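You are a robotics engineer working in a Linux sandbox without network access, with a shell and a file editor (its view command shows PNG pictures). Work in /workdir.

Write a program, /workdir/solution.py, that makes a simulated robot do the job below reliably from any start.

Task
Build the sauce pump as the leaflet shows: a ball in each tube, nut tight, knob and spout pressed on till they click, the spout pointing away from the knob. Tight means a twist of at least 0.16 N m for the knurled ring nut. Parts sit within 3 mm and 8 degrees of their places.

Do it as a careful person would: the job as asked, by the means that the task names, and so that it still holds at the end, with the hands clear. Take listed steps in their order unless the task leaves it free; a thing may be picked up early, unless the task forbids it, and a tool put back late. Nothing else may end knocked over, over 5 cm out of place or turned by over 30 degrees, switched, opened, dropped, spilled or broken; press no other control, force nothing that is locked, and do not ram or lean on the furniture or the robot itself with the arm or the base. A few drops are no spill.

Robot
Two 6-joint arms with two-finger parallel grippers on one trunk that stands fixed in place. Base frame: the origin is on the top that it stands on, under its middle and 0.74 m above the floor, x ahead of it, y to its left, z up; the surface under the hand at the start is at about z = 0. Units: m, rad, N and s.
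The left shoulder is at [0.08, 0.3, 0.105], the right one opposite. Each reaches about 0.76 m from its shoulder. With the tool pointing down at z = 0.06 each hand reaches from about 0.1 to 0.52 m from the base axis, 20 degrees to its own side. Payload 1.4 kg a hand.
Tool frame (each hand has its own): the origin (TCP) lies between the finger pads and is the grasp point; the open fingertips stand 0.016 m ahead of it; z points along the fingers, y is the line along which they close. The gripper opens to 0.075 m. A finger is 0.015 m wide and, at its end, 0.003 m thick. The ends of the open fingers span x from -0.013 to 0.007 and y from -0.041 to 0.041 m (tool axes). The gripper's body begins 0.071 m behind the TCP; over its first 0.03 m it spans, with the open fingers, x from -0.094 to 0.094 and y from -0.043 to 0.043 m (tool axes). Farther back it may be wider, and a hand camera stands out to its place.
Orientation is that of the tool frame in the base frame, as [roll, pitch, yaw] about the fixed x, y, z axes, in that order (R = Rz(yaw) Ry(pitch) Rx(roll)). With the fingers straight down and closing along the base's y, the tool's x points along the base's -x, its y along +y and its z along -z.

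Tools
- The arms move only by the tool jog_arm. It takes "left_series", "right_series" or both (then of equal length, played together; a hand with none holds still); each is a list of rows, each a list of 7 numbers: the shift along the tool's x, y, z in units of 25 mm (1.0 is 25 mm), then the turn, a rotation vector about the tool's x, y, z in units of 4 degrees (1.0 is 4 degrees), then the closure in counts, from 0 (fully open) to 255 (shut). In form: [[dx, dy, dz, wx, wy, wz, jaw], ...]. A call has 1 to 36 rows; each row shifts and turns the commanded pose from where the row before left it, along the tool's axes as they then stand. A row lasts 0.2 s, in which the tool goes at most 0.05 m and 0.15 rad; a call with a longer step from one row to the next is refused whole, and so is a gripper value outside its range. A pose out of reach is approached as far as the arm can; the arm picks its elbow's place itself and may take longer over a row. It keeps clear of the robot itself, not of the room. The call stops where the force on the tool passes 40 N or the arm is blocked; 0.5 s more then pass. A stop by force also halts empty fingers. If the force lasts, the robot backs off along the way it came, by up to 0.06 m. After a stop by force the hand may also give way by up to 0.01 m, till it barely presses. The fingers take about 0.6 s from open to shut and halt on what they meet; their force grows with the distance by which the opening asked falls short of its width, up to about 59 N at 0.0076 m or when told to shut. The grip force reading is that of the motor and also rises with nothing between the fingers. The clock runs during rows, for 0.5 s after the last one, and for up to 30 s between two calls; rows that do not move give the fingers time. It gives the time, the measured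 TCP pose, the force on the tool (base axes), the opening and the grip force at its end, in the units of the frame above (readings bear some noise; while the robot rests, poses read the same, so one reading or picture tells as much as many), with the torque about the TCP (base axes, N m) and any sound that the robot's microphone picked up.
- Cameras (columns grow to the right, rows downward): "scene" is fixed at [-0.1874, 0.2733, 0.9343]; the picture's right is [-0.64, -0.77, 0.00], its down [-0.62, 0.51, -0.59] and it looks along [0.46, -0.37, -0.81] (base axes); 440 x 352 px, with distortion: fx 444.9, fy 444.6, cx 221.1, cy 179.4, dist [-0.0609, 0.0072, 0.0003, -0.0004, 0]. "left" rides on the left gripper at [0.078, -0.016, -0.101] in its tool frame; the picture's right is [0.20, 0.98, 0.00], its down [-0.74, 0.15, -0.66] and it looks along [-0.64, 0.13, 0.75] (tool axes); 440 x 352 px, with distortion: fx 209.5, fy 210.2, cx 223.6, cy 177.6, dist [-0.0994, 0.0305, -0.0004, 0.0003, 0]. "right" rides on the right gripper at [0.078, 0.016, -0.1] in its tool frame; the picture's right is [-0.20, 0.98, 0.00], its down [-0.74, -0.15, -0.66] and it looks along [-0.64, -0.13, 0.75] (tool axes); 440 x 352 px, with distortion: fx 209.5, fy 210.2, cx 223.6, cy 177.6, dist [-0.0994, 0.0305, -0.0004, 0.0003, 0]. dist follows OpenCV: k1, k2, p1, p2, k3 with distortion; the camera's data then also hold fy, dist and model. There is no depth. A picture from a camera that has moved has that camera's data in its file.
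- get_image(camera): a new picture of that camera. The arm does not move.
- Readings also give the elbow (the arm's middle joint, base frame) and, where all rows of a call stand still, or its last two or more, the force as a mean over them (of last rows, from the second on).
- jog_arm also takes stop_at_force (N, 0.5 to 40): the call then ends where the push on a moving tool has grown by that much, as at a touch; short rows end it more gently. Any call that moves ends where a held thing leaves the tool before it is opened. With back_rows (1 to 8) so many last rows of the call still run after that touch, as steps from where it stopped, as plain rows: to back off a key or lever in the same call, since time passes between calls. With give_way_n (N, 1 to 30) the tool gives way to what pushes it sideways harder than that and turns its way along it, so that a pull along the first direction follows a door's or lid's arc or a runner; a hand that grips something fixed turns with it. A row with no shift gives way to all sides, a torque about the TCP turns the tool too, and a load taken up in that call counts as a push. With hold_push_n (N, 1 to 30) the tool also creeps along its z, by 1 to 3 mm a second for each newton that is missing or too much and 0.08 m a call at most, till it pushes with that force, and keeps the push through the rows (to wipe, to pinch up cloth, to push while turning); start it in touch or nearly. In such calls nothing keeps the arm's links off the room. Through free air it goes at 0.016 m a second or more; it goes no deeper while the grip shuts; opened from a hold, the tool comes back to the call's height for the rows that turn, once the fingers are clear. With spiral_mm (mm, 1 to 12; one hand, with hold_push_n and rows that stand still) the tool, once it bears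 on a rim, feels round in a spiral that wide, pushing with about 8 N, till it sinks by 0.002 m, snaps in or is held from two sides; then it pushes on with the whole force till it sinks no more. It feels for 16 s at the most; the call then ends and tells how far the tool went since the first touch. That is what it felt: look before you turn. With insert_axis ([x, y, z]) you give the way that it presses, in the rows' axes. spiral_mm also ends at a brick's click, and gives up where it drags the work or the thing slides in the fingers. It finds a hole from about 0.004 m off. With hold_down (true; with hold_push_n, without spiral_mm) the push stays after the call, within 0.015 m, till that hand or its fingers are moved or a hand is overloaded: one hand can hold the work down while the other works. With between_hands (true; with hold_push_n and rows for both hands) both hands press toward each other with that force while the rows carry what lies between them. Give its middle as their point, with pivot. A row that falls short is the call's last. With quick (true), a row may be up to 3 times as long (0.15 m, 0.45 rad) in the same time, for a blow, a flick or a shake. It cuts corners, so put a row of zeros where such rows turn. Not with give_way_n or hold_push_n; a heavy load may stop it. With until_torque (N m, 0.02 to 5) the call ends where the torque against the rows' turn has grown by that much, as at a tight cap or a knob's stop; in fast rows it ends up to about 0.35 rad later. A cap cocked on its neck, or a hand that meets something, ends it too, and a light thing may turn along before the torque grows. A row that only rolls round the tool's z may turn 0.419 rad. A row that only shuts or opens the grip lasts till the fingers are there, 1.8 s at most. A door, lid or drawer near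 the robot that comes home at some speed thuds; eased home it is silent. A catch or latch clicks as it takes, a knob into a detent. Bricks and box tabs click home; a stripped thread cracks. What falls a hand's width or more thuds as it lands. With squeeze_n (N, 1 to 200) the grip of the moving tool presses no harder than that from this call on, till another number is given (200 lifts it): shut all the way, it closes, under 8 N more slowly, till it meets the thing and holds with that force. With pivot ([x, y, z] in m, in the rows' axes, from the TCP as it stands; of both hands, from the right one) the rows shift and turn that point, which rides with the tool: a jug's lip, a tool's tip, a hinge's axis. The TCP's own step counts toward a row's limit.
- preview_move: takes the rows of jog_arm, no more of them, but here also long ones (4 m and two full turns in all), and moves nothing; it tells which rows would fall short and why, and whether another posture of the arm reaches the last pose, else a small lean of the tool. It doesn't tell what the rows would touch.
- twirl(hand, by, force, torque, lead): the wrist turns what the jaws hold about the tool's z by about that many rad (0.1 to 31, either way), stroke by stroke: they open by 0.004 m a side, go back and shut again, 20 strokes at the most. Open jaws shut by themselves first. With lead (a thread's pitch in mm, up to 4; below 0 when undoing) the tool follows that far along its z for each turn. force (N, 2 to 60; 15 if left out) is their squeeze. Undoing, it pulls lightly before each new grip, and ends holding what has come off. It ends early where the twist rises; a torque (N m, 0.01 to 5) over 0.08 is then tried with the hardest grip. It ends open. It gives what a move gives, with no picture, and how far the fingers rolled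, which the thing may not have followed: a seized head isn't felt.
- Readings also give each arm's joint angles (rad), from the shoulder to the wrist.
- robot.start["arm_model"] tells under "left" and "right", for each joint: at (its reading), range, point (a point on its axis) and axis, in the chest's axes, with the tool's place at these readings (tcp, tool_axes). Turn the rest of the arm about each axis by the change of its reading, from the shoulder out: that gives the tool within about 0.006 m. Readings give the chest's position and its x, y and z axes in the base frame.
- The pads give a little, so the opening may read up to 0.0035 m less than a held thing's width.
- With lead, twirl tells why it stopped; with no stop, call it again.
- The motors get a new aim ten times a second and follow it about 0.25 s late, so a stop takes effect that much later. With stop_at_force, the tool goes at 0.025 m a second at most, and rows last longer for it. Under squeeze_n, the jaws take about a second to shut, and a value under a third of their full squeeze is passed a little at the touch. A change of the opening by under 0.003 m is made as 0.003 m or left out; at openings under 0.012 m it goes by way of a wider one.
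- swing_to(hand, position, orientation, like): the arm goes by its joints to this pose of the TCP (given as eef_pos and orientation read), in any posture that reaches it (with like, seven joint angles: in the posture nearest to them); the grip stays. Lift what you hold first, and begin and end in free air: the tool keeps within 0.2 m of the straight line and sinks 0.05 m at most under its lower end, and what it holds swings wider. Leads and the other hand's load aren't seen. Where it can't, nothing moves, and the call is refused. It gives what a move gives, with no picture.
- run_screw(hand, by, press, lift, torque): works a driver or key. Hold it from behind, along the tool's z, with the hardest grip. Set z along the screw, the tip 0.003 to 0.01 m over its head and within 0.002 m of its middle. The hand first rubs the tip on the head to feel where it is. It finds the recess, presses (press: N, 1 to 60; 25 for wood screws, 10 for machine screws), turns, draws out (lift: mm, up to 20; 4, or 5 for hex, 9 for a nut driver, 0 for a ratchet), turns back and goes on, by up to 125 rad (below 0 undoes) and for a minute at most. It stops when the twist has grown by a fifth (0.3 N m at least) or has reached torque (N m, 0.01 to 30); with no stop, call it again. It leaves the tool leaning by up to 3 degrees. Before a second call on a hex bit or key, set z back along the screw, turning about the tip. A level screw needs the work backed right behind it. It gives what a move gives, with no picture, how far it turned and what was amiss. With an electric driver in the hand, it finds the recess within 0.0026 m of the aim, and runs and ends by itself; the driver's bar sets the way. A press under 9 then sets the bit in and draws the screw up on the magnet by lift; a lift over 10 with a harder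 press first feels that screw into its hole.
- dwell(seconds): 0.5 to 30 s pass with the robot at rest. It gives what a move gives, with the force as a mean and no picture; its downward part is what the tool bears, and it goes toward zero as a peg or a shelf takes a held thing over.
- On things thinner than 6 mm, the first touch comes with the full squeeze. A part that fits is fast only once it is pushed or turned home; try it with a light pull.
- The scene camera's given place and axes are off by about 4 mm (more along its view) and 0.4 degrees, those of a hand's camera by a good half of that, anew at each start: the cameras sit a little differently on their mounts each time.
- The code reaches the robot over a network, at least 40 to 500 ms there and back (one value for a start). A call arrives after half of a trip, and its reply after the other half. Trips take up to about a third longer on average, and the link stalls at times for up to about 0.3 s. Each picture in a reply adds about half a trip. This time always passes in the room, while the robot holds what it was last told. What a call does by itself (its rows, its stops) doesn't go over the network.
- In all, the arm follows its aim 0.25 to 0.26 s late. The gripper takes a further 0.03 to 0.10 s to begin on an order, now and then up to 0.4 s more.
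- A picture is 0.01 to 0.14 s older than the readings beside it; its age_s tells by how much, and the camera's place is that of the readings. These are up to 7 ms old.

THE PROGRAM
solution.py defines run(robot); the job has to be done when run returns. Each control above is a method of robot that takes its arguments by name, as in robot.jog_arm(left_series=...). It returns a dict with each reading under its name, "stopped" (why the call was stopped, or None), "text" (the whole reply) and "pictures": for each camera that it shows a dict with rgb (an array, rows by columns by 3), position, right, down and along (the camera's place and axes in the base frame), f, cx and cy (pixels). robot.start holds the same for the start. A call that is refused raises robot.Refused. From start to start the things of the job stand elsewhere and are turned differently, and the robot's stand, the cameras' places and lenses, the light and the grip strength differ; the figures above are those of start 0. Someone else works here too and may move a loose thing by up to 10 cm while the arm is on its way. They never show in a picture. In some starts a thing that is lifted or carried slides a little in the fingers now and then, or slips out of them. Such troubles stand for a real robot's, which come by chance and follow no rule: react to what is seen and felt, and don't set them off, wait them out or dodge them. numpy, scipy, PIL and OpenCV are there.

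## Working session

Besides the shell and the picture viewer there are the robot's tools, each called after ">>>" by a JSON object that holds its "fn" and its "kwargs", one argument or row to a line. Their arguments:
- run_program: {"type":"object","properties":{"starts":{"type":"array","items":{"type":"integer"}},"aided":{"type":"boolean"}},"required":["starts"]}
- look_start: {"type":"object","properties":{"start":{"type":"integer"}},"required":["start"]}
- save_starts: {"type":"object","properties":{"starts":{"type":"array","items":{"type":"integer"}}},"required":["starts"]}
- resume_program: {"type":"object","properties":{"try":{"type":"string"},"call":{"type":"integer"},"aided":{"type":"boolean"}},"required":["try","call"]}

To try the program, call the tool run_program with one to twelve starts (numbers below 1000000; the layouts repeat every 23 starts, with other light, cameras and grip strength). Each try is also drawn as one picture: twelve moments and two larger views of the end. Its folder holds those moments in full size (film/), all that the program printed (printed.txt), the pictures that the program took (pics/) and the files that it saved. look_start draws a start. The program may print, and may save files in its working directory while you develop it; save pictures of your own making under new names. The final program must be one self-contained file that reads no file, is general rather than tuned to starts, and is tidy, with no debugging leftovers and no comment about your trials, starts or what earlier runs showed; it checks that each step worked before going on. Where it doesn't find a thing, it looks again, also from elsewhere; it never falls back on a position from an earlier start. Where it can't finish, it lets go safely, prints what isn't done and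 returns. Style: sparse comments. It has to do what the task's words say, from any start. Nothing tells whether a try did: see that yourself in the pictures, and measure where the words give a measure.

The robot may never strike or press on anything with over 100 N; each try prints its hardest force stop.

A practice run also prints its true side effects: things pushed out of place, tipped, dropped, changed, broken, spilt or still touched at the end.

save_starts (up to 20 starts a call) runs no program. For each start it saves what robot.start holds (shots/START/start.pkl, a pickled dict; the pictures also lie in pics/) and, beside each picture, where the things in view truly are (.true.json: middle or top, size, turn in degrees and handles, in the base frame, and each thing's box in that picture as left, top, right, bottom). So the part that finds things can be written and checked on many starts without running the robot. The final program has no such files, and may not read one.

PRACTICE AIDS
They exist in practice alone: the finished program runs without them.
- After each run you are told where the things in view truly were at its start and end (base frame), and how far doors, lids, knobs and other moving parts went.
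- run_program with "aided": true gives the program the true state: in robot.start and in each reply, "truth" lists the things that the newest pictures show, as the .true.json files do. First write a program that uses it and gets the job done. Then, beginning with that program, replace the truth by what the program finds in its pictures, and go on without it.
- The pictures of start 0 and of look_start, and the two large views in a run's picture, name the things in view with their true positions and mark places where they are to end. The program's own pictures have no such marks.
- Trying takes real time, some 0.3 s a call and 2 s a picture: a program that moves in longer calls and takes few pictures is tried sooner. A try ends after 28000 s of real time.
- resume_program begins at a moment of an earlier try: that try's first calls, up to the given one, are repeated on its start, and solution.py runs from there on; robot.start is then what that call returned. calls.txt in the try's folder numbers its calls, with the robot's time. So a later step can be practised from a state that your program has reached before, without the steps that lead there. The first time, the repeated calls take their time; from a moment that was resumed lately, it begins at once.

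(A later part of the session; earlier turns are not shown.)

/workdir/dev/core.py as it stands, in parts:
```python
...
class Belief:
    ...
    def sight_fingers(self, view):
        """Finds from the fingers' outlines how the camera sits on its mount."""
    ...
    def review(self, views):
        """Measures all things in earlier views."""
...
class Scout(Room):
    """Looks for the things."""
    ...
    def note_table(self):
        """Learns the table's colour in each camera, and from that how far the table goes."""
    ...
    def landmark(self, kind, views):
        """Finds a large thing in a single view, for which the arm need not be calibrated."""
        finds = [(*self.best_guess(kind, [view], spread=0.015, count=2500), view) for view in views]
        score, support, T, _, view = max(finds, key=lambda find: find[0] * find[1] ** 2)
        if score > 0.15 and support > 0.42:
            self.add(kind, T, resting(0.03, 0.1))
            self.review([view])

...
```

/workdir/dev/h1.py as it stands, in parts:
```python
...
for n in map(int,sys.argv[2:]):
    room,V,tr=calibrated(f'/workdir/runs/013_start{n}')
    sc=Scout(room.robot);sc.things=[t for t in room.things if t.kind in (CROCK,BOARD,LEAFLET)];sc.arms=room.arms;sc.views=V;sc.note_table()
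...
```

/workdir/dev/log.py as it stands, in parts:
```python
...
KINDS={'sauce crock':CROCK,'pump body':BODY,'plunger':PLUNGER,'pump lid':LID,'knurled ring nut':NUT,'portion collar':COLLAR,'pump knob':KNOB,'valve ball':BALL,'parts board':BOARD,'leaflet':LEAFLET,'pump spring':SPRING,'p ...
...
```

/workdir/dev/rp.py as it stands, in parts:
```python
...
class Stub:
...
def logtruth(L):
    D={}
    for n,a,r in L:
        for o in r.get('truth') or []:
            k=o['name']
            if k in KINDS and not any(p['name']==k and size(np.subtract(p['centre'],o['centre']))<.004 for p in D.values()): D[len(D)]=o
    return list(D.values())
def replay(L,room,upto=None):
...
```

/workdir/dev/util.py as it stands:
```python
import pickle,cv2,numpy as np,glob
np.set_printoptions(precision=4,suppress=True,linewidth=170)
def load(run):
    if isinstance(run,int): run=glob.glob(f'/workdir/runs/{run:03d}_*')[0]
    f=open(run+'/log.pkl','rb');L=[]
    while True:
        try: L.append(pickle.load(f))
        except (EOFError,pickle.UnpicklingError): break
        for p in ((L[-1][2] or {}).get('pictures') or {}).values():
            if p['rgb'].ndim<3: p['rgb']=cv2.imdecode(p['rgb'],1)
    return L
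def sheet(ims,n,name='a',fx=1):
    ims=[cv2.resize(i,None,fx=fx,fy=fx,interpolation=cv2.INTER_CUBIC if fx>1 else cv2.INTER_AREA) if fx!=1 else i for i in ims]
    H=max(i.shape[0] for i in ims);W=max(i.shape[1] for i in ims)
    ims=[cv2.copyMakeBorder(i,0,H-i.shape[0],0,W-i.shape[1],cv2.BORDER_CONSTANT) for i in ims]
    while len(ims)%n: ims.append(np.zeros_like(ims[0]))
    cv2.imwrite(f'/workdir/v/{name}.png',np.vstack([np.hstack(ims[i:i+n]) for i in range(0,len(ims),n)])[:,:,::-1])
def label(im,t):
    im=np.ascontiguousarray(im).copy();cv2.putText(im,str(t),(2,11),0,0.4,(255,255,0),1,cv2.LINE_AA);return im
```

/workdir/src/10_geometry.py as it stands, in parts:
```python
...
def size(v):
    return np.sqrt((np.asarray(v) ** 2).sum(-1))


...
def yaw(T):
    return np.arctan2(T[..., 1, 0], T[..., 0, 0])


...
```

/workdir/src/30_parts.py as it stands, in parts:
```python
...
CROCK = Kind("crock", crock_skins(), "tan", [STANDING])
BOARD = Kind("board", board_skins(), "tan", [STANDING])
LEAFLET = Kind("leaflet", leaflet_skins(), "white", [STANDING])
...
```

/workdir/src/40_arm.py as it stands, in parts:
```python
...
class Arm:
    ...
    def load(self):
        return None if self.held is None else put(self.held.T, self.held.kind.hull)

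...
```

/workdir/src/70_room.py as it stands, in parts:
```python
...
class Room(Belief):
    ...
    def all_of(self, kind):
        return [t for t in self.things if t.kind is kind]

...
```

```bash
        cost, q = strain(arm, [W, over(W, seat.clear + 0.012)], least)
        return cost + seat.cost[:, None] + 1.5 * (1 + W[..., 2, 2]), q

    def best_place(self, arm, thing, seat, G, widths, cost, least=0.06):
        """The cheapest pair of a seat's pose and a grasp that leaves the hand clear: cost and both indices."""
        total, q = self.seat_costs(arm, seat, G, least)
        total, clearance, best = total + cost, self.obstacles(arm, [thing], parked=True), (np.inf, 0, 0)
        order = np.argsort(total.ravel())[:min(np.isfinite(total).sum(), 1500)]
        for first in range(0, len(order), 60):
            m, g = np.unravel_index(order[first:first + 60], total.shape)
            if total[m[0], g[0]] > best[0] - 0.1:
                break
            for width in np.unique(widths[g]):
                i, j = m[widths[g] == width], g[widths[g] == width]
                W = over(seat.poses()[i] @ G[j], 0.003)
                room = np.minimum(clearance(arm.solve(W), width + 0.008, tips=0.008), clearance(q[1, i, j], width))
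                value = np.where(room > 0, total[i, j] + 0.002 / np.maximum(room, 0.001), np.inf)
                best = min(best, (value.min(), i[value.argmin()], j[value.argmin()]))
        return best

    def spare_places(self, thing):
        """Free places on the table for a thing to be gripped anew, in the rest that is nearest to how it lies."""
        kind, T = thing.kind, thing.where() if thing.hand is None else thing.lay
        if T[2, 2] > 0.6 and kind is not SPOUT:
            T = np.eye(4)
        T = shift(*-put(T, kind.shape.middle)[:2], -put(T, kind.corners)[:, 2].min()) @ T
        spots = RANDOM.uniform([0.1, -0.55, 0], [0.5, 0.4, 0], (900, 3))
        M = pose(spots) @ about(2, RANDOM.uniform(0, 2 * np.pi, len(spots))) @ T
        taken = cKDTree(np.vstack([put(t.where(), t.kind.points)[:, :2] for t in self.things if t is not thing]
                                  + [circle(0.07, 0, x, y)[:, :2] for x, y in ((0, 0), (0.06, 0.3), (0.06, -0.3))]))
        P = put(M, kind.corners)
        room = taken.query(P[..., :2], distance_upper_bound=0.07)[0].clip(0, 0.07).min(1)
        room = np.minimum(room, taken.query(spots[:, :2])[0] - 0.7 * size(P - spots[:, None])[..., :2].min(1))
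        good = np.flatnonzero((room > 0.02) & self.on_table(P).all(1) & (self.before_wall(spots) > 0.22))[:120]
        return Seat(None, M[good], 0.003, 0.02, 0.03 / room[good]), Grasps(kind, T, 0.0)

    def plan(self, thing, seat):
        """The next leg of the cheapest way into the seat: arm, grasp, hold, opening, seat and the index of its pose."""
        if thing.hand is None:
            grasps = Grasps(thing.kind, thing.T, float(self.ground(put(thing.T, thing.kind.holds[0].frame[:3, 3]))))
            G, holds, least = grasps.T, grasps.holds, 0.06
            picks = {arm: self.pick_costs(arm, thing.T, grasps) for arm in self.arms if arm.usable}
        else:
            G, holds, least = inv(thing.T)[None], [thing.hold], 0.015
            picks = {thing.hand: (np.zeros(1), np.zeros(1))}
        widths = np.array([hold.width for hold in holds])

        def legs(to, extra):
            places = [(self.best_place(arm, thing, to, G, widths, cost, least), arm) for arm, (cost, _) in picks.items()]
            return [(cost + extra, arm, G[g], holds[g], picks[arm][1][g], to, m) for (cost, m, g), arm in places]

        options = legs(seat, 0)
        if min(option[0] for option in options) > (6 if thing.hand is None else 20):
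            spare, again = self.spare_places(thing)
            onward = [self.pick_costs(arm, spare.T, again, False)[0] + self.seat_costs(arm, seat, again.T)[0].min(0)
                      for arm in self.arms if arm.usable]
            spare.cost += np.min(onward, (0, 2), initial=40)
            options += legs(spare, 0.5)
        best = min(options, key=lambda option: option[0])
        if not np.isfinite(best[0]):
            raise Trouble(f"no hand can take the {thing.kind.name} to its place")
        return best[1:]

    def sight(self, arm, thing):
        """Makes sure that a thing is where it is thought to be, give or take a little."""
        if self.look(arm, thing):
            return True
        if thing.hand is None:
            self.loosen([thing], resting(0.004, 0 if thing.kind.lathed else 0.08))
        else:
            self.loosen([thing], [0.005, 0, 0.005, 0.03, 0.2, 0.05], thing.contact)
        return bool(self.observe(self.views[-1], [thing]).get(thing))

    def pick(self, arm, thing, G, hold, opening):
        self.park(self.other(arm))
        arm.jaw, planned = 255 * (1 - opening / OPEN), thing.T
        self.travel(arm, arm.solve(thing.T @ G @ shift(z=-HOVER)))
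        if not self.sight(arm, thing):
            self.locate(thing, self.views[-1], (planned[:3, 3], 0.13))
            raise Trouble(f"the {thing.kind.name} has moved")
        if size(gap(planned, thing.T)[:3]) > 0.012:
            raise Trouble(f"the {thing.kind.name} has moved")
        self.touch_up(arm, thing, lambda: thing.T @ G @ shift(z=-0.022), 0.0015)
        self.touch_up(arm, thing, lambda: thing.T @ G, 0.0012)
        self.grip(arm, thing, G, hold)
        arm.drive(arm.line(over(arm.frames(arm.goal)[3], 0.03), 0.008))
        self.check_hold(arm)

    def touch_up(self, arm, thing, goal, tolerance):
        """Goes to a pose near the thing, till a look from there agrees."""
        for _ in range(3):
            arm.reach(goal(), tolerance)
            if self.look(arm, thing) is False:
                raise Trouble(f"the {thing.kind.name} has moved")
            if size(gap(arm.tool(), goal())[:3]) < 1.3 * tolerance:
                break

    def grip(self, arm, thing, G, hold):
        tool = arm.tool()
        arm.set_jaw(0, thing.kind.squeeze)
        if abs(arm.width - hold.width + 0.0015) > 0.004:
            self.release(arm, hold.width + 0.02)
            raise Trouble(f"the fingers missed the {thing.kind.name}")
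        meant = inv(G) @ hold.frame
        T = nudge(meant, gap(meant, inv(tool) @ thing.T @ hold.frame) * [1, 0, 1, 0, 1, 0]) @ inv(hold.frame)
        thing.lay, thing.hand, thing.hold, thing.contact, arm.held = thing.T, arm, hold, meant[:3, 3], thing
        droop = 0.01 + 0.3 * thing.kind.mass
        spans = [0.0012, 0.0003, 0.0012] + [0 if thing.kind is BALL else turn for turn in (droop, droop + 0.02, droop)]
        self.reset(thing, T, spans, thing.contact)

    def check_hold(self, arm):
        thing = arm.held
        if arm.width < thing.hold.width - 0.006 or not self.sight(arm, thing):
            raise Trouble(f"the {thing.kind.name} has slipped")

    def release(self, arm, opening):
        thing = arm.held
        if thing is not None:
            T, thing.hand, arm.held = thing.where(), None, None
            self.reset(thing, T, np.repeat([0.002, 0.03 * (thing.kind is not BALL)], 3))
            arm.bias = arm.bias / 2
        arm.set_jaw(opening)
        arm.drive(arm.goal)

    def withdraw(self, arm, far=HOVER):
        """Backs the open hand off along its fingers, as far as the arm can."""
        start = arm.frames(arm.goal)[3]
        path = arm.solve(start @ shift(z=-np.arange(0.01, far + 0.005, 0.01)))
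        path = path[np.cumprod(leeway(path) > 0) > 0]
        if len(path):
            arm.drive(path)

    def aligned(self, arm, seat, index, height):
        """The tool's pose that has the held thing so high over its seat."""
        thing, T = arm.held, seat.poses()[index]
        if seat.guide is not None:
            top = put(seat.guide.T, 2 * seat.guide.kind.shape.middle)
            T = shift(*(top - T[:3, 3])[:2] * np.clip(height / seat.entry, 0, 1)) @ T
        return over(T, height) @ inv(thing.T)

    def lower(self, arm, seat, index):
        """Brings the held thing over its seat, feels it into the fit and lets it down."""
        self.park(self.other(arm))
        self.travel(arm, arm.solve(self.aligned(arm, seat, index, seat.clear + 0.012)))
        self.check_hold(arm)
        for attempt in range(3):
            for height in sorted({seat.clear + 0.006, seat.entry + 0.006} if attempt == 0 else {seat.entry + 0.006})[::-1]:
                self.touch_up(arm, arm.held, lambda: self.aligned(arm, seat, index, height), 0.0007)
            if seat.base is None or self.enter(arm, seat, index):
                break
            arm.drive(arm.line(self.aligned(arm, seat, index, seat.entry + 0.008), 0.005))
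            self.unsettle()
            self.check_hold(arm)
        else:
            raise Trouble(f"the {arm.held.kind.name} does not go in")
        left = self.height(arm, seat, index)
        heights = np.linspace(left, 0, int(abs(left) / 0.004) + 2)[1:]
        arm.drive(arm.solve(np.array([self.aligned(arm, seat, index, h) for h in heights])), shake=1.5)

    def height(self, arm, seat, index):
        return arm.held.where()[2, 3] - seat.poses()[index][2, 3]

    def enter(self, arm, seat, index):
        """Sinks the held thing into the mouth of its fit, circling with a light push if it catches."""
        deep = min(0.007, seat.entry)
        heights = seat.entry + np.linspace(0.004, -deep, 7)
        arm.drive(arm.solve(np.array([self.aligned(arm, seat, index, h) for h in heights])), shake=1.5)
        for radius in (0.0015, 0.0025, 0.0035, None):
            if self.height(arm, seat, index) < seat.entry - 0.55 * deep:
                return True
            if radius:
                a = np.linspace(0, 3 * np.pi, 16)
                ring = shift(*(radius * np.sin(np.linspace(0.5, np.pi, 16)) ** 0.5 * [np.cos(a), np.sin(a)]))
                path = arm.solve(ring @ self.aligned(arm, seat, index, seat.entry - 0.5 * deep))
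                arm.drive(path, arm.effort(path, -2 * UP, arm.held.T[:3, 3]), shake=1.5)
        return False

    def unsettle(self):
        """Allows for the crock having been pushed a little, with all that is in it."""
        self.loosen(self.built, [0.001, 0.001, 0, 0, 0, 0.015])
        for thing in self.built[1:]:
            self.loosen([thing], [0.0004, 0.0004, 0.0002, 0.004, 0.004, 0.006 * (not thing.kind.lathed)])

    def bring(self, thing, seat):
        """Takes a thing to its seat, by way of the table if it needs another grip, and keeps hold of it there."""
        for _ in range(8):
            arm, G, hold, opening, to, index = self.plan(thing, seat)
            if thing.hand is None:
                self.pick(arm, thing, G, hold, opening)
                continue
            self.lower(arm, to, index)
            if to is seat:
                return arm, index
            self.release(arm, hold.width + 0.02)
            self.withdraw(arm)
            self.rest(thing, thing.T, 0.003)
            if not self.sight(arm, thing):
                self.locate(thing, self.views[-1], (thing.T[:3, 3], 0.08))
        raise Trouble(f"the {thing.kind.name} does not come into a good grip")


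E
cat > src/90_job.py <<'E'
# ---------------------------------------------------------------- the job

ANY_WAY = about(2, all_round(24))


class Job(Hands):
    def __init__(self, robot):
        super().__init__(robot)
        self.built = []

    def one(self, kind):
        return self.all_of(kind)[0]

    def fit_in(self, thing, seat, spare=0.012):
        arm, index = self.bring(thing, seat)
        self.release(arm, thing.hold.width + spare)
        self.withdraw(arm)
        self.unsettle()
        return arm, index

    def body(self):
        crock, body = self.one(CROCK), self.one(BODY)
        self.built = [crock]
        T = shift(z=CROCK_FLOOR) @ about(2, np.array([0, np.pi]))
        outward = (crock.T @ T)[:, :2, 0] @ unit(crock.T[:2, 3] - [0.06, -0.3])
        arm, index = self.fit_in(body, Seat(crock, T, 0.025, CROCK_TOP - CROCK_FLOOR, 0.5 * (1 - outward)))
        self.built.append(body)
        self.sight(arm, body)

    def hidden(self, thing, x, z, entry):
        arm, index = self.fit_in(thing, Seat(self.one(BODY), shift(x, 0, z) @ ANY_WAY, entry), 0.008)
        self.things.remove(thing)
        self.look(arm)

    def first_ball(self):
        self.hidden(self.one(BALL), BIG_TUBE, TUBE_TOP + 0.001, 0.0005)

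    def second_ball(self):
        self.hidden(self.one(BALL), SMALL_TUBE, TUBE_TOP + 0.001, 0.0005)

    def spring(self):
        self.hidden(self.one(SPRING), BIG_TUBE, TUBE_TOP - 0.025, 0.025)

    def plunger(self):
        plunger = self.one(PLUNGER)
        arm, index = self.fit_in(plunger, Seat(self.one(BODY), shift(BIG_TUBE, 0, 0.08) @ ANY_WAY, 0.05))
        self.loosen([plunger], [0.001, 0.001, 0.01, 0.03, 0.03, 0])
        self.built.append(plunger)
        self.sight(arm, plunger)

    def lid(self):
        lid = self.one(LID)
        arm, index = self.fit_in(lid, Seat(self.one(BODY), shift(0, 0, CROCK_TOP - CROCK_FLOOR + 0.001)[None], 0.025))
        self.built.append(lid)
        self.sight(arm, lid)

    def steps(self):
        return [self.survey, self.body, self.first_ball, self.second_ball, self.spring, self.plunger, self.lid]

E
cat > dev/log.py <<'E'

import pickle as _pk, time as _time, traceback as _tb, os as _os
np.set_printoptions(precision=3,suppress=True,linewidth=200)
class Logged:
    def __init__(s,robot):
        s.r=robot; s.start=robot.start; s.Refused=robot.Refused; s.f=open('log.pkl','wb'); s.n=0; s.t=0; s.truth={}; s.put('start',{},robot.start)
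    def put(s,n,a,r):
        s.t=r.get('time',s.t)
        if r.get('pictures') and r.get('truth') is not None: s.last=r['truth']
        r=dict(r); r['pictures']={k:{**p,'rgb':cv2.imencode('.png',np.asarray(p['rgb'],np.uint8)[:(400 if k=='scene' else ROWS)])[1]} for k,p in (r.get('pictures') or {}).items()}
        _pk.dump((n,a,r),s.f); s.f.flush()
    def __getattr__(s,n):
        def f(**a):
            r=getattr(s.r,n)(**a); s.n+=1; s.put(n,a,r); return r
        return f
KINDS={'sauce crock':CROCK,'pump body':BODY,'plunger':PLUNGER,'pump lid':LID,'knurled ring nut':NUT,'portion collar':COLLAR,'pump knob':KNOB,'valve ball':BALL,'parts board':BOARD,'leaflet':LEAFLET,'pump spring':SPRING,'pump spout':SPOUT}
def tpose(o): return shift(*o['centre'][:2],o['foot_top_z'][0])@about(2,np.radians(o['yaw']))
def _named():
    D={k:v for k,v in globals().items() if isinstance(v,(type,Kind,Shape))}
    for k,v in list(D.items()):
        if isinstance(v,Kind):
            D[k+'.shape']=v.shape
            for i,h in enumerate(v.holds): D[f'{k}.h{i}']=h
    for k in ('FINGERS','STOUT_FINGERS'):
        for i,h in enumerate(globals()[k]): D[f'{k}{i}']=h
    return D
def dump(job,path):
    ids={id(v):k for k,v in _named().items() if not(isinstance(v,type) and v.__module__!=Kind.__module__)};ids[id(job.robot)]='robot'
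    class P(_pk.Pickler):
        def persistent_id(s,o): return ids.get(id(o))
    views,job.views=job.views,job.views[-2:]
    with open(path,'wb') as f: P(f).dump(job)
    job.views=views
def undump(path,robot):
    D=_named();D['robot']=robot
    class U(_pk.Unpickler):
        def persistent_load(s,k): return D[k]
    return U(open(path,'rb')).load()
E
cat > dev/trace.py <<'E'

_out=None;_R=None;_depth=[0]
def say(*a):
    global _out
    if _out is None: _out=open('dev.txt','w')
    print(f'{_R.n:4d} {_R.t:6.1f} {_time.process_time():5.1f}',' '*_depth[0],*a,file=_out,flush=True)
def _nm(o):
    if isinstance(o,Thing): return o.kind.name
    if isinstance(o,(Kind,Arm)): return o.name
    if isinstance(o,(float,np.floating)): return f'{o:.3f}'
    if isinstance(o,(int,bool,np.bool_,np.integer,str)) or o is None: return str(o)
    if isinstance(o,tuple): return '('+' '.join(map(_nm,o))+')'
    if isinstance(o,np.ndarray) and o.shape==(4,4): return f'T{(o[:3,3]*1000).round(1)}l{np.degrees(lean(o)):.0f}y{np.degrees(yaw(o)):.0f}'
    if isinstance(o,Seat): return 'seat' if o.base else 'spare'
    return '.'
def _wrap(cls,name,after=None,enter=False):
    f=getattr(cls,name)
    def g(s,*a,**k):
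        if enter: say('>',name,*map(_nm,a))
        _depth[0]+=1
        try: r=f(s,*a,**k)
        except Trouble as e:
            _depth[0]-=1
            if not getattr(e,'told',0): say('!!',name,e);e.told=1
            raise
        _depth[0]-=1
        if not enter or r is not None: say(name,*map(_nm,a),'=',_nm(r),*(after(s,r,*a) if after else ()))
        return r
    setattr(cls,name,g)
_sup={};_fit=fit
def fit(items,S):
    r=_fit(items,S)
    for it,x,s,l in zip(items,r[0],r[3],r[4]): _sup[it[1]]=(s,l,size(x[:3])*1000,r[5])
    return r
_obs=Belief.observe
def _observe(s,view,things):
    _sup.clear();r=_obs(s,view,things)
    view.note=getattr(view,'note','')+' '+' '.join(f"{t.kind.name[:4]}{'+' if ok else '-'}{_sup[t.kind.shape][0]*100:.0f}"+(f'/{_sup[t.kind.shape][2]:.1f}mm' if len(things)==1 else '') for t,ok in r.items())
    if not hasattr(view,'n'): view.n=_R.n
    _pk.dump((view.n,view.T,[(t.kind.name,t.where()) for t in s.things],view.free.shape),_shots);_shots.flush()
    return r
Belief.observe=_observe
_wrap(Scout,'look',lambda s,r,*a:[s.views[-1].note,*(['held',_nm(a[0].held.T)] if a[0].held else [])])
_wrap(Scout,'best_guess');_wrap(Hands,'plan',lambda s,r,*a:[_nm(r[1])])
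_wrap(Arm,'reach',lambda s,r,T,*a:['miss',(gap(s.tool(),T)[:3]*1000).round(1),'bias',(s.bias*1000).round()])
_wrap(Arm,'set_jaw',lambda s,r,*a:['w',round(s.width*1000,1)])
_wrap(Hands,'height')
for _n in ('locate','pick','lower','enter','release','park_'):
    if hasattr(Hands,_n): _wrap(Hands,_n,enter=True)
_read=Arm.read
def _rd(s,reply):
    _read(s,reply)
    if _R and (reply.get('stopped') or any(w in reply['text'].lower() for w in ('sound','click','thud','hear','crack'))): say('TEXT',reply.get('stopped'),[l for l in reply['text'].splitlines() if not l.startswith(('left_','right_','chest','time'))])
Arm.read=_rd
def start_dev(robot,resume=None):
    global _R,_shots
    _R=Logged(robot);_shots=open('shots.pkl','wb')
    return Job(_R) if resume is None else undump(resume,_R)
def truth_line():
    return ' | '.join(f"{KINDS[o['name']].name} {o['centre'][:2]} {o['foot_top_z']} y{o['yaw']:.0f} t{o['tilt']}" for o in getattr(_R,'last',[]) if o['name'] in KINDS and o['foot_top_z'][1]>.012 and KINDS[o['name']] not in(LEAFLET,BOARD) and any(size(np.subtract(o['centre'],p['centre'])[:2])<.08 for p in _R.last if p['name']=='sauce crock'))
E
cat > dev/p_main.py <<'E'

def run(robot):
    job=start_dev(robot,RESUME[0] if RESUME else None)
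    try:
        for k,step in enumerate(job.steps()):
            if RESUME and k<RESUME[1]: continue
            dump(job,f'state{k}.pkl');say('==== STEP',k,step.__name__)
            for attempt in range(2):
                try: step();break
                except Trouble as e:
                    say('TROUBLE',e)
                    if k==0 or attempt or 'moved' not in str(e): raise
            say('truth',truth_line())
            if k==0: say('things',[t.kind.name+_nm(t.T) for t in job.things])
        dump(job,f'state{k+1}.pkl');say('==== STEP',k+1,'end')
    except Exception as e:
        say(_tb.format_exc());print('failed',step.__name__,repr(e))
    print('cpu',round(_time.process_time()),'calls',_R.n)
E
cat > mk.sh <<'E'
#!/bin/bash
# mk.sh [run-folder step]: dev build, optionally resuming from a saved state
cd /workdir; if [ -n "$1" ]; then echo "RESUME=('/workdir/runs/$1/state$2.pkl',$2)" > dev/_r.py; grep "STEP $2 " runs/$1/dev.txt; else echo "RESUME=None" > dev/_r.py; fi
./build.sh dev/log.py dev/trace.py dev/_r.py ${MAIN:-dev/p_main.py}
E
chmod +x mk.sh; ./mk.sh; cd dev; time python fake.py 0; head -50 /tmp/dev.txt
```

```text
failed survey Trouble('the knob is not to be found')
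cpu 24 calls 87
time 232.79999999999671
   0    0.0   0.9  ==== STEP 0 survey
   3    4.6   1.3  best_guess leaflet . = (0.095 0.111 T[291.9 128.5   0. ]l0y118 0)
   5    7.2   1.6  best_guess leaflet . = (0.236 0.120 T[137.1  25.7   0. ]l0y79 0)
   7    9.8   1.9  best_guess leaflet . = (0.196 0.204 T[ -23.  -549.6    0. ]l0y64 0)
  11   19.4   2.2  best_guess leaflet . = (0.138 0.422 T[ 825.1 -472.6    0. ]l0y-68 0)
  13   22.0   2.5  best_guess leaflet . = (0.082 0.051 T[111.9 -50.2   0. ]l0y111 0)
  15   24.6   2.7  best_guess leaflet . = (0.000 0.000 None 0.000)
  16   29.6   2.9  best_guess crock . = (0.000 0.000 None 0.000)
  16   29.6   3.1  best_guess crock . = (0.000 0.000 None 0.000)
  16   29.6   3.4  best_guess crock . = (0.000 0.000 None 0.000)
  16   29.6   3.6  best_guess crock . = (0.306 0.234 T[ 623.6 -374.9   -0.1]l0y-81 0)
  16   29.6   3.9  best_guess crock . = (0.294 0.238 T[614.7   4.3  -0.1]l0y57 0)
  16   29.6   4.2  best_guess crock . = (0.410 0.271 T[303.2  95.   -0.1]l0y77 0)
  16   29.6   4.4  best_guess board . = (0.013 0.155 T[415.  -24.5   0. ]l0y139 0)
  16   29.6   4.6  best_guess board . = (0.014 0.153 T[ 171.5 -142.4    0. ]l0y99 0)
  16   29.6   4.9  best_guess board . = (0.006 0.175 T[ 649.7 -419.9    0. ]l0y-148 0)
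  16   29.6   5.1  best_guess board . = (0.381 0.236 T[ 648.8 -430.5    0. ]l0y100 0)
  16   29.6   5.4  best_guess board . = (0.393 0.242 T[615.2 -75.1   0. ]l0y135 0)
  16   29.6   5.6  best_guess board . = (0.468 0.215 T[375.3  66.9   0. ]l0y-15 0)
  18   33.0   5.6  look right = None  
  18   33.0   5.9  best_guess crock . = (0.401 0.235 T[ 308.6 -426.5   -0.1]l0y133 0)
  18   33.0   6.2  best_guess board . = (0.476 0.247 T[ 360.8 -446.6    0. ]l0y-43 0)
  20   36.0   6.2  look right = None  
  20   36.0   6.5  best_guess crock . = (0.346 0.190 T[ 312.6 -615.2   -0.1]l0y145 0)
  20   36.0   6.8  best_guess board . = (0.515 0.388 T[ 313.8 -595.2    0. ]l0y-30 0)
  22   43.0   6.8  look right = None  
  22   43.0   7.1  best_guess crock . = (0.406 0.388 T[219.8 104.2  -0.1]l0y57 0)
  22   43.0   7.3  best_guess board . = (0.338 0.212 T[251.8  58.    0. ]l0y-114 0)
  24   48.8   7.4  look right = None  
  24   48.8   7.6  best_guess crock . = (0.273 0.298 T[ 434.5 -451.2   -0.1]l0y-52 0)
  24   48.8   7.9  best_guess board . = (0.471 0.298 T[ 440.6 -426.3    0. ]l0y132 0)
  27   58.2   7.9  look left = None  
  27   58.2   8.2  best_guess crock . = (0.040 0.481 T[ 46.8 391.   -0.1]l0y-102 0)
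  27   58.2   8.5  best_guess board . = (0.038 0.290 T[220.7 571.    0. ]l0y37 0)
  29   61.8   8.6  look left = None  
  32   72.6   8.6  look left = None  
  34   75.8   8.6  look left = None  
  36   84.2   8.7  look left = None  
  38   88.4   8.7  look left = None  
  41   97.4   8.7  look right = None  
  43  104.8   8.8  look right = None  
  45  108.2   8.8  look right = None  
  47  114.8   8.8  look right = None  
  50  124.2   8.9  look right = None  
  52  131.4   8.9  look right = None  
  54  134.6   9.0  look right = None  
  56  138.2   9.0  look right = None  
  56  138.2   9.0  > locate knob None
  56  138.2  10.2   best_guess knob . knob None = (0.000 0.000 None 0.000)
  59  149.0  10.3   look left = None  
real	0m17.136s
user	0m23.215s
sys	0m0.692s
```

```bash
cd /workdir/dev && cat > h2.py <<'E'
from rp import *
import sys,time
for n in map(int,sys.argv[1:]):
    L=load(f'/workdir/runs/013_start{n}');tr=logtruth(L);sc=Scout(Stub(L));out=[]
    bg=sc.best_guess
    def b(kind,*a,**k):
        r=bg(kind,*a,**k)
        if r[2] is not None:
            o=[o for o in tr if KINDS[o['name']] is kind][0]
            out.append(f"{kind.name[0]}{r[0]:.2f}/{r[1]*100:.0f}/e{size(r[2][:2,3]-o['centre'][:2])*1000:.0f}y{(np.degrees(yaw(r[2]))-o['yaw']+90)%360-90:.0f}")
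        return r
    sc.best_guess=b
    for v in replay(L,sc):
        sc.views.append(v)
        if v.arm.first_view is None: v.arm.first_view=v;sc.sight_fingers(v)
        sc.note_table()
        if not sc.all_of(LEAFLET): sc.landmark(LEAFLET,[v])
        if len(sc.views)==6: break
    for k in (CROCK,BOARD): sc.landmark(k,sc.views)
    sc.review(sc.views)
    print(n,' '.join(out))
    for t in sc.things:
        o=[o for o in tr if KINDS[o['name']] is t.kind][0];print('    ',t.kind.name,((t.T[:2,3]-o['centre'][:2])*1000).round(),round((np.degrees(yaw(t.T))-o['yaw']+90)%360-90,1),end='')
    print()
E
export OMP_NUM_THREADS=1 OPENBLAS_NUM_THREADS=1; python h2.py 0 1 2 3 4 5 > /tmp/a & python h2.py 6 7 8 9 10 11 > /tmp/b; wait; cat /tmp/a /tmp/b
```

```text
0 l0.27/16/e174y64 l0.68/65/e83y-7 c0.08/26/e391y168 c0.43/45/e8y188 c0.32/36/e26y173 c0.39/50/e269y176 c0.55/62/e29y-10 c0.70/66/e12y-2 b0.22/23/e481y4 b0.15/22/e52y-48 b0.13/22/e82y-27 b0.73/49/e32y-0 b0.35/61/e7y-0 b0.02/11/e936y150
     leaflet [ 2. -4.] -0.1     crock [-2. -1.] -0.5     board [-1. -2.] -0.8
1 l0.41/30/e159y72 l0.86/84/e11y1 c0.09/23/e312y46 c0.33/52/e10y12 c0.82/64/e9y2 c0.17/91/e241y51 c0.11/34/e55y239 c0.46/89/e8y-2 b0.10/33/e422y180 b0.28/62/e14y0 b0.26/49/e17y180 b0.31/57/e19y175 b0.05/60/e47y178
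     leaflet [ 2. -1.] 0.0     crock [3. 5.] -0.7     board [2. 0.] 0.6
2 l0.32/45/e67y260 c0.26/25/e76y149 c0.41/33/e78y98 c0.20/24/e82y191 c0.10/21/e109y28 c0.32/37/e120y-8 b0.29/20/e375y-48 b0.28/21/e355y-66 b0.32/18/e390y143 b0.00/5/e572y237 b0.35/17/e355y121 b0.63/48/e428y18
     leaflet [ 70. -57.] 264.9     board [523.  -6.] 19.5
3 l0.49/47/e91y49 c0.04/18/e100y117 c0.26/42/e24y190 c0.32/29/e60y186 c0.14/62/e261y166 c0.20/73/e3y181 c0.29/62/e9y3 b0.02/25/e243y183 b0.17/17/e111y-34 b0.24/27/e281y201 b0.35/61/e13y4 b0.15/61/e15y1
     leaflet [-75. -66.] 45.0     crock [-1.  2.] 4.9     board [ 2. -1.] 0.4
4 l0.56/36/e56y14 l0.73/68/e37y-3 c0.81/61/e11y185 c0.68/55/e12y184 c0.15/58/e260y185 c0.20/23/e125y91 c0.14/50/e21y1 b0.03/23/e598y160 b0.21/61/e27y4 b0.24/47/e27y2 b0.21/42/e24y7 b0.08/48/e14y6 b0.14/24/e322y83
     leaflet [ 2. -1.] -0.4     crock [ 1. 10.] 179.7     board [3. 1.] -0.2
5 l0.51/15/e141y56 l0.97/66/e79y3 c0.01/29/e384y154 c0.33/51/e23y181 c0.32/53/e19y181 c0.49/55/e214y-28 c0.46/57/e26y175 c0.45/66/e22y174 b0.06/31/e451y13 b0.15/70/e28y1 b0.19/41/e46y179 b0.99/44/e27y-3 b0.22/48/e381y118 b0.04/37/e328y118
     leaflet [ 3. -7.] 0.3     crock [-1.  3.] 179.8     board [ 5. -5.] -0.2
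6 l0.55/38/e92y21 l0.66/52/e52y-1 c0.03/44/e343y-48 c0.10/23/e73y133 c0.38/45/e10y0 c0.33/47/e301y141 c0.08/23/e412y141 c0.21/84/e7y-2 b0.10/40/e425y179 b0.25/62/e17y1 b0.23/60/e20y1 b0.62/57/e14y175 b0.10/39/e18y8 b0.10/74/e462y220
     leaflet [ 0. -3.] -0.7     crock [1. 2.] 1.4     board [ 0. -3.] 179.6
7 l0.48/19/e151y64 l0.75/64/e54y-7 c0.13/45/e290y238 c0.49/71/e15y177 c0.57/65/e18y-4 c0.05/31/e225y243 c0.24/35/e129y254 c0.26/33/e107y90 b0.11/33/e456y194 b0.15/33/e35y-57 b0.11/22/e32y-48 b0.09/73/e45y1 b0.11/22/e352y230 b0.21/44/e310y-26
     leaflet [ 2. -5.] -0.4     crock [ 0. -2.] 180.3
8 l0.62/58/e36y-7 c0.03/8/e295y23 c0.46/50/e15y177 c0.43/62/e11y-3 c0.19/73/e231y17 c0.43/51/e33y-6 c0.43/48/e26y-9 b0.12/25/e476y-18 b0.39/54/e16y-2 b0.38/63/e14y-3 b0.26/36/e41y178 b0.15/78/e27y-3 b0.17/28/e311y5
     leaflet [ 3. -2.] -0.2     crock [-1.  3.] 1.3     board [ 5. -4.] -0.7
9 l0.53/42/e88y72 l1.05/77/e23y-2 c0.02/23/e395y-75 c0.48/82/e7y-3 c0.64/65/e11y1 c0.19/56/e226y-66 c0.29/92/e16y1 c0.69/81/e9y-1 b0.09/25/e466y-1 b0.16/55/e4y1 b0.14/49/e10y1 b0.47/50/e17y182 b0.19/66/e16y180
     leaflet [ 2. -4.] -0.1     crock [ 0. -0.] -0.6     board [-1. -3.] 179.4
10 l0.66/55/e29y-14 c0.05/16/e255y208 c0.56/66/e10y175 c0.47/53/e24y177 c0.31/56/e240y-18 c0.49/65/e24y175 c0.62/59/e17y171 b0.00/16/e503y169 b0.11/23/e95y-68 b0.10/35/e50y269 b0.43/58/e23y1 b0.39/58/e14y-1 b0.14/34/e343y-65
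     leaflet [ 0. -2.] -0.3     crock [ 1. -1.] 179.7     board [-1. -0.] 0.0
11 l0.51/18/e124y35 l0.86/55/e34y5 c0.10/37/e285y152 c0.55/69/e14y180 c0.69/57/e10y-2 c0.33/54/e236y-14 c0.46/72/e11y-4 c0.55/68/e9y-2 b0.36/30/e525y257 b0.09/39/e441y159 b0.12/30/e450y-6 b0.96/55/e11y178 b0.34/67/e12y181 b0.12/37/e352y-83
     leaflet [ 1. -3.] -0.3     crock [ 3. -4.] 179.3     board [-1.  0.] 178.9
```

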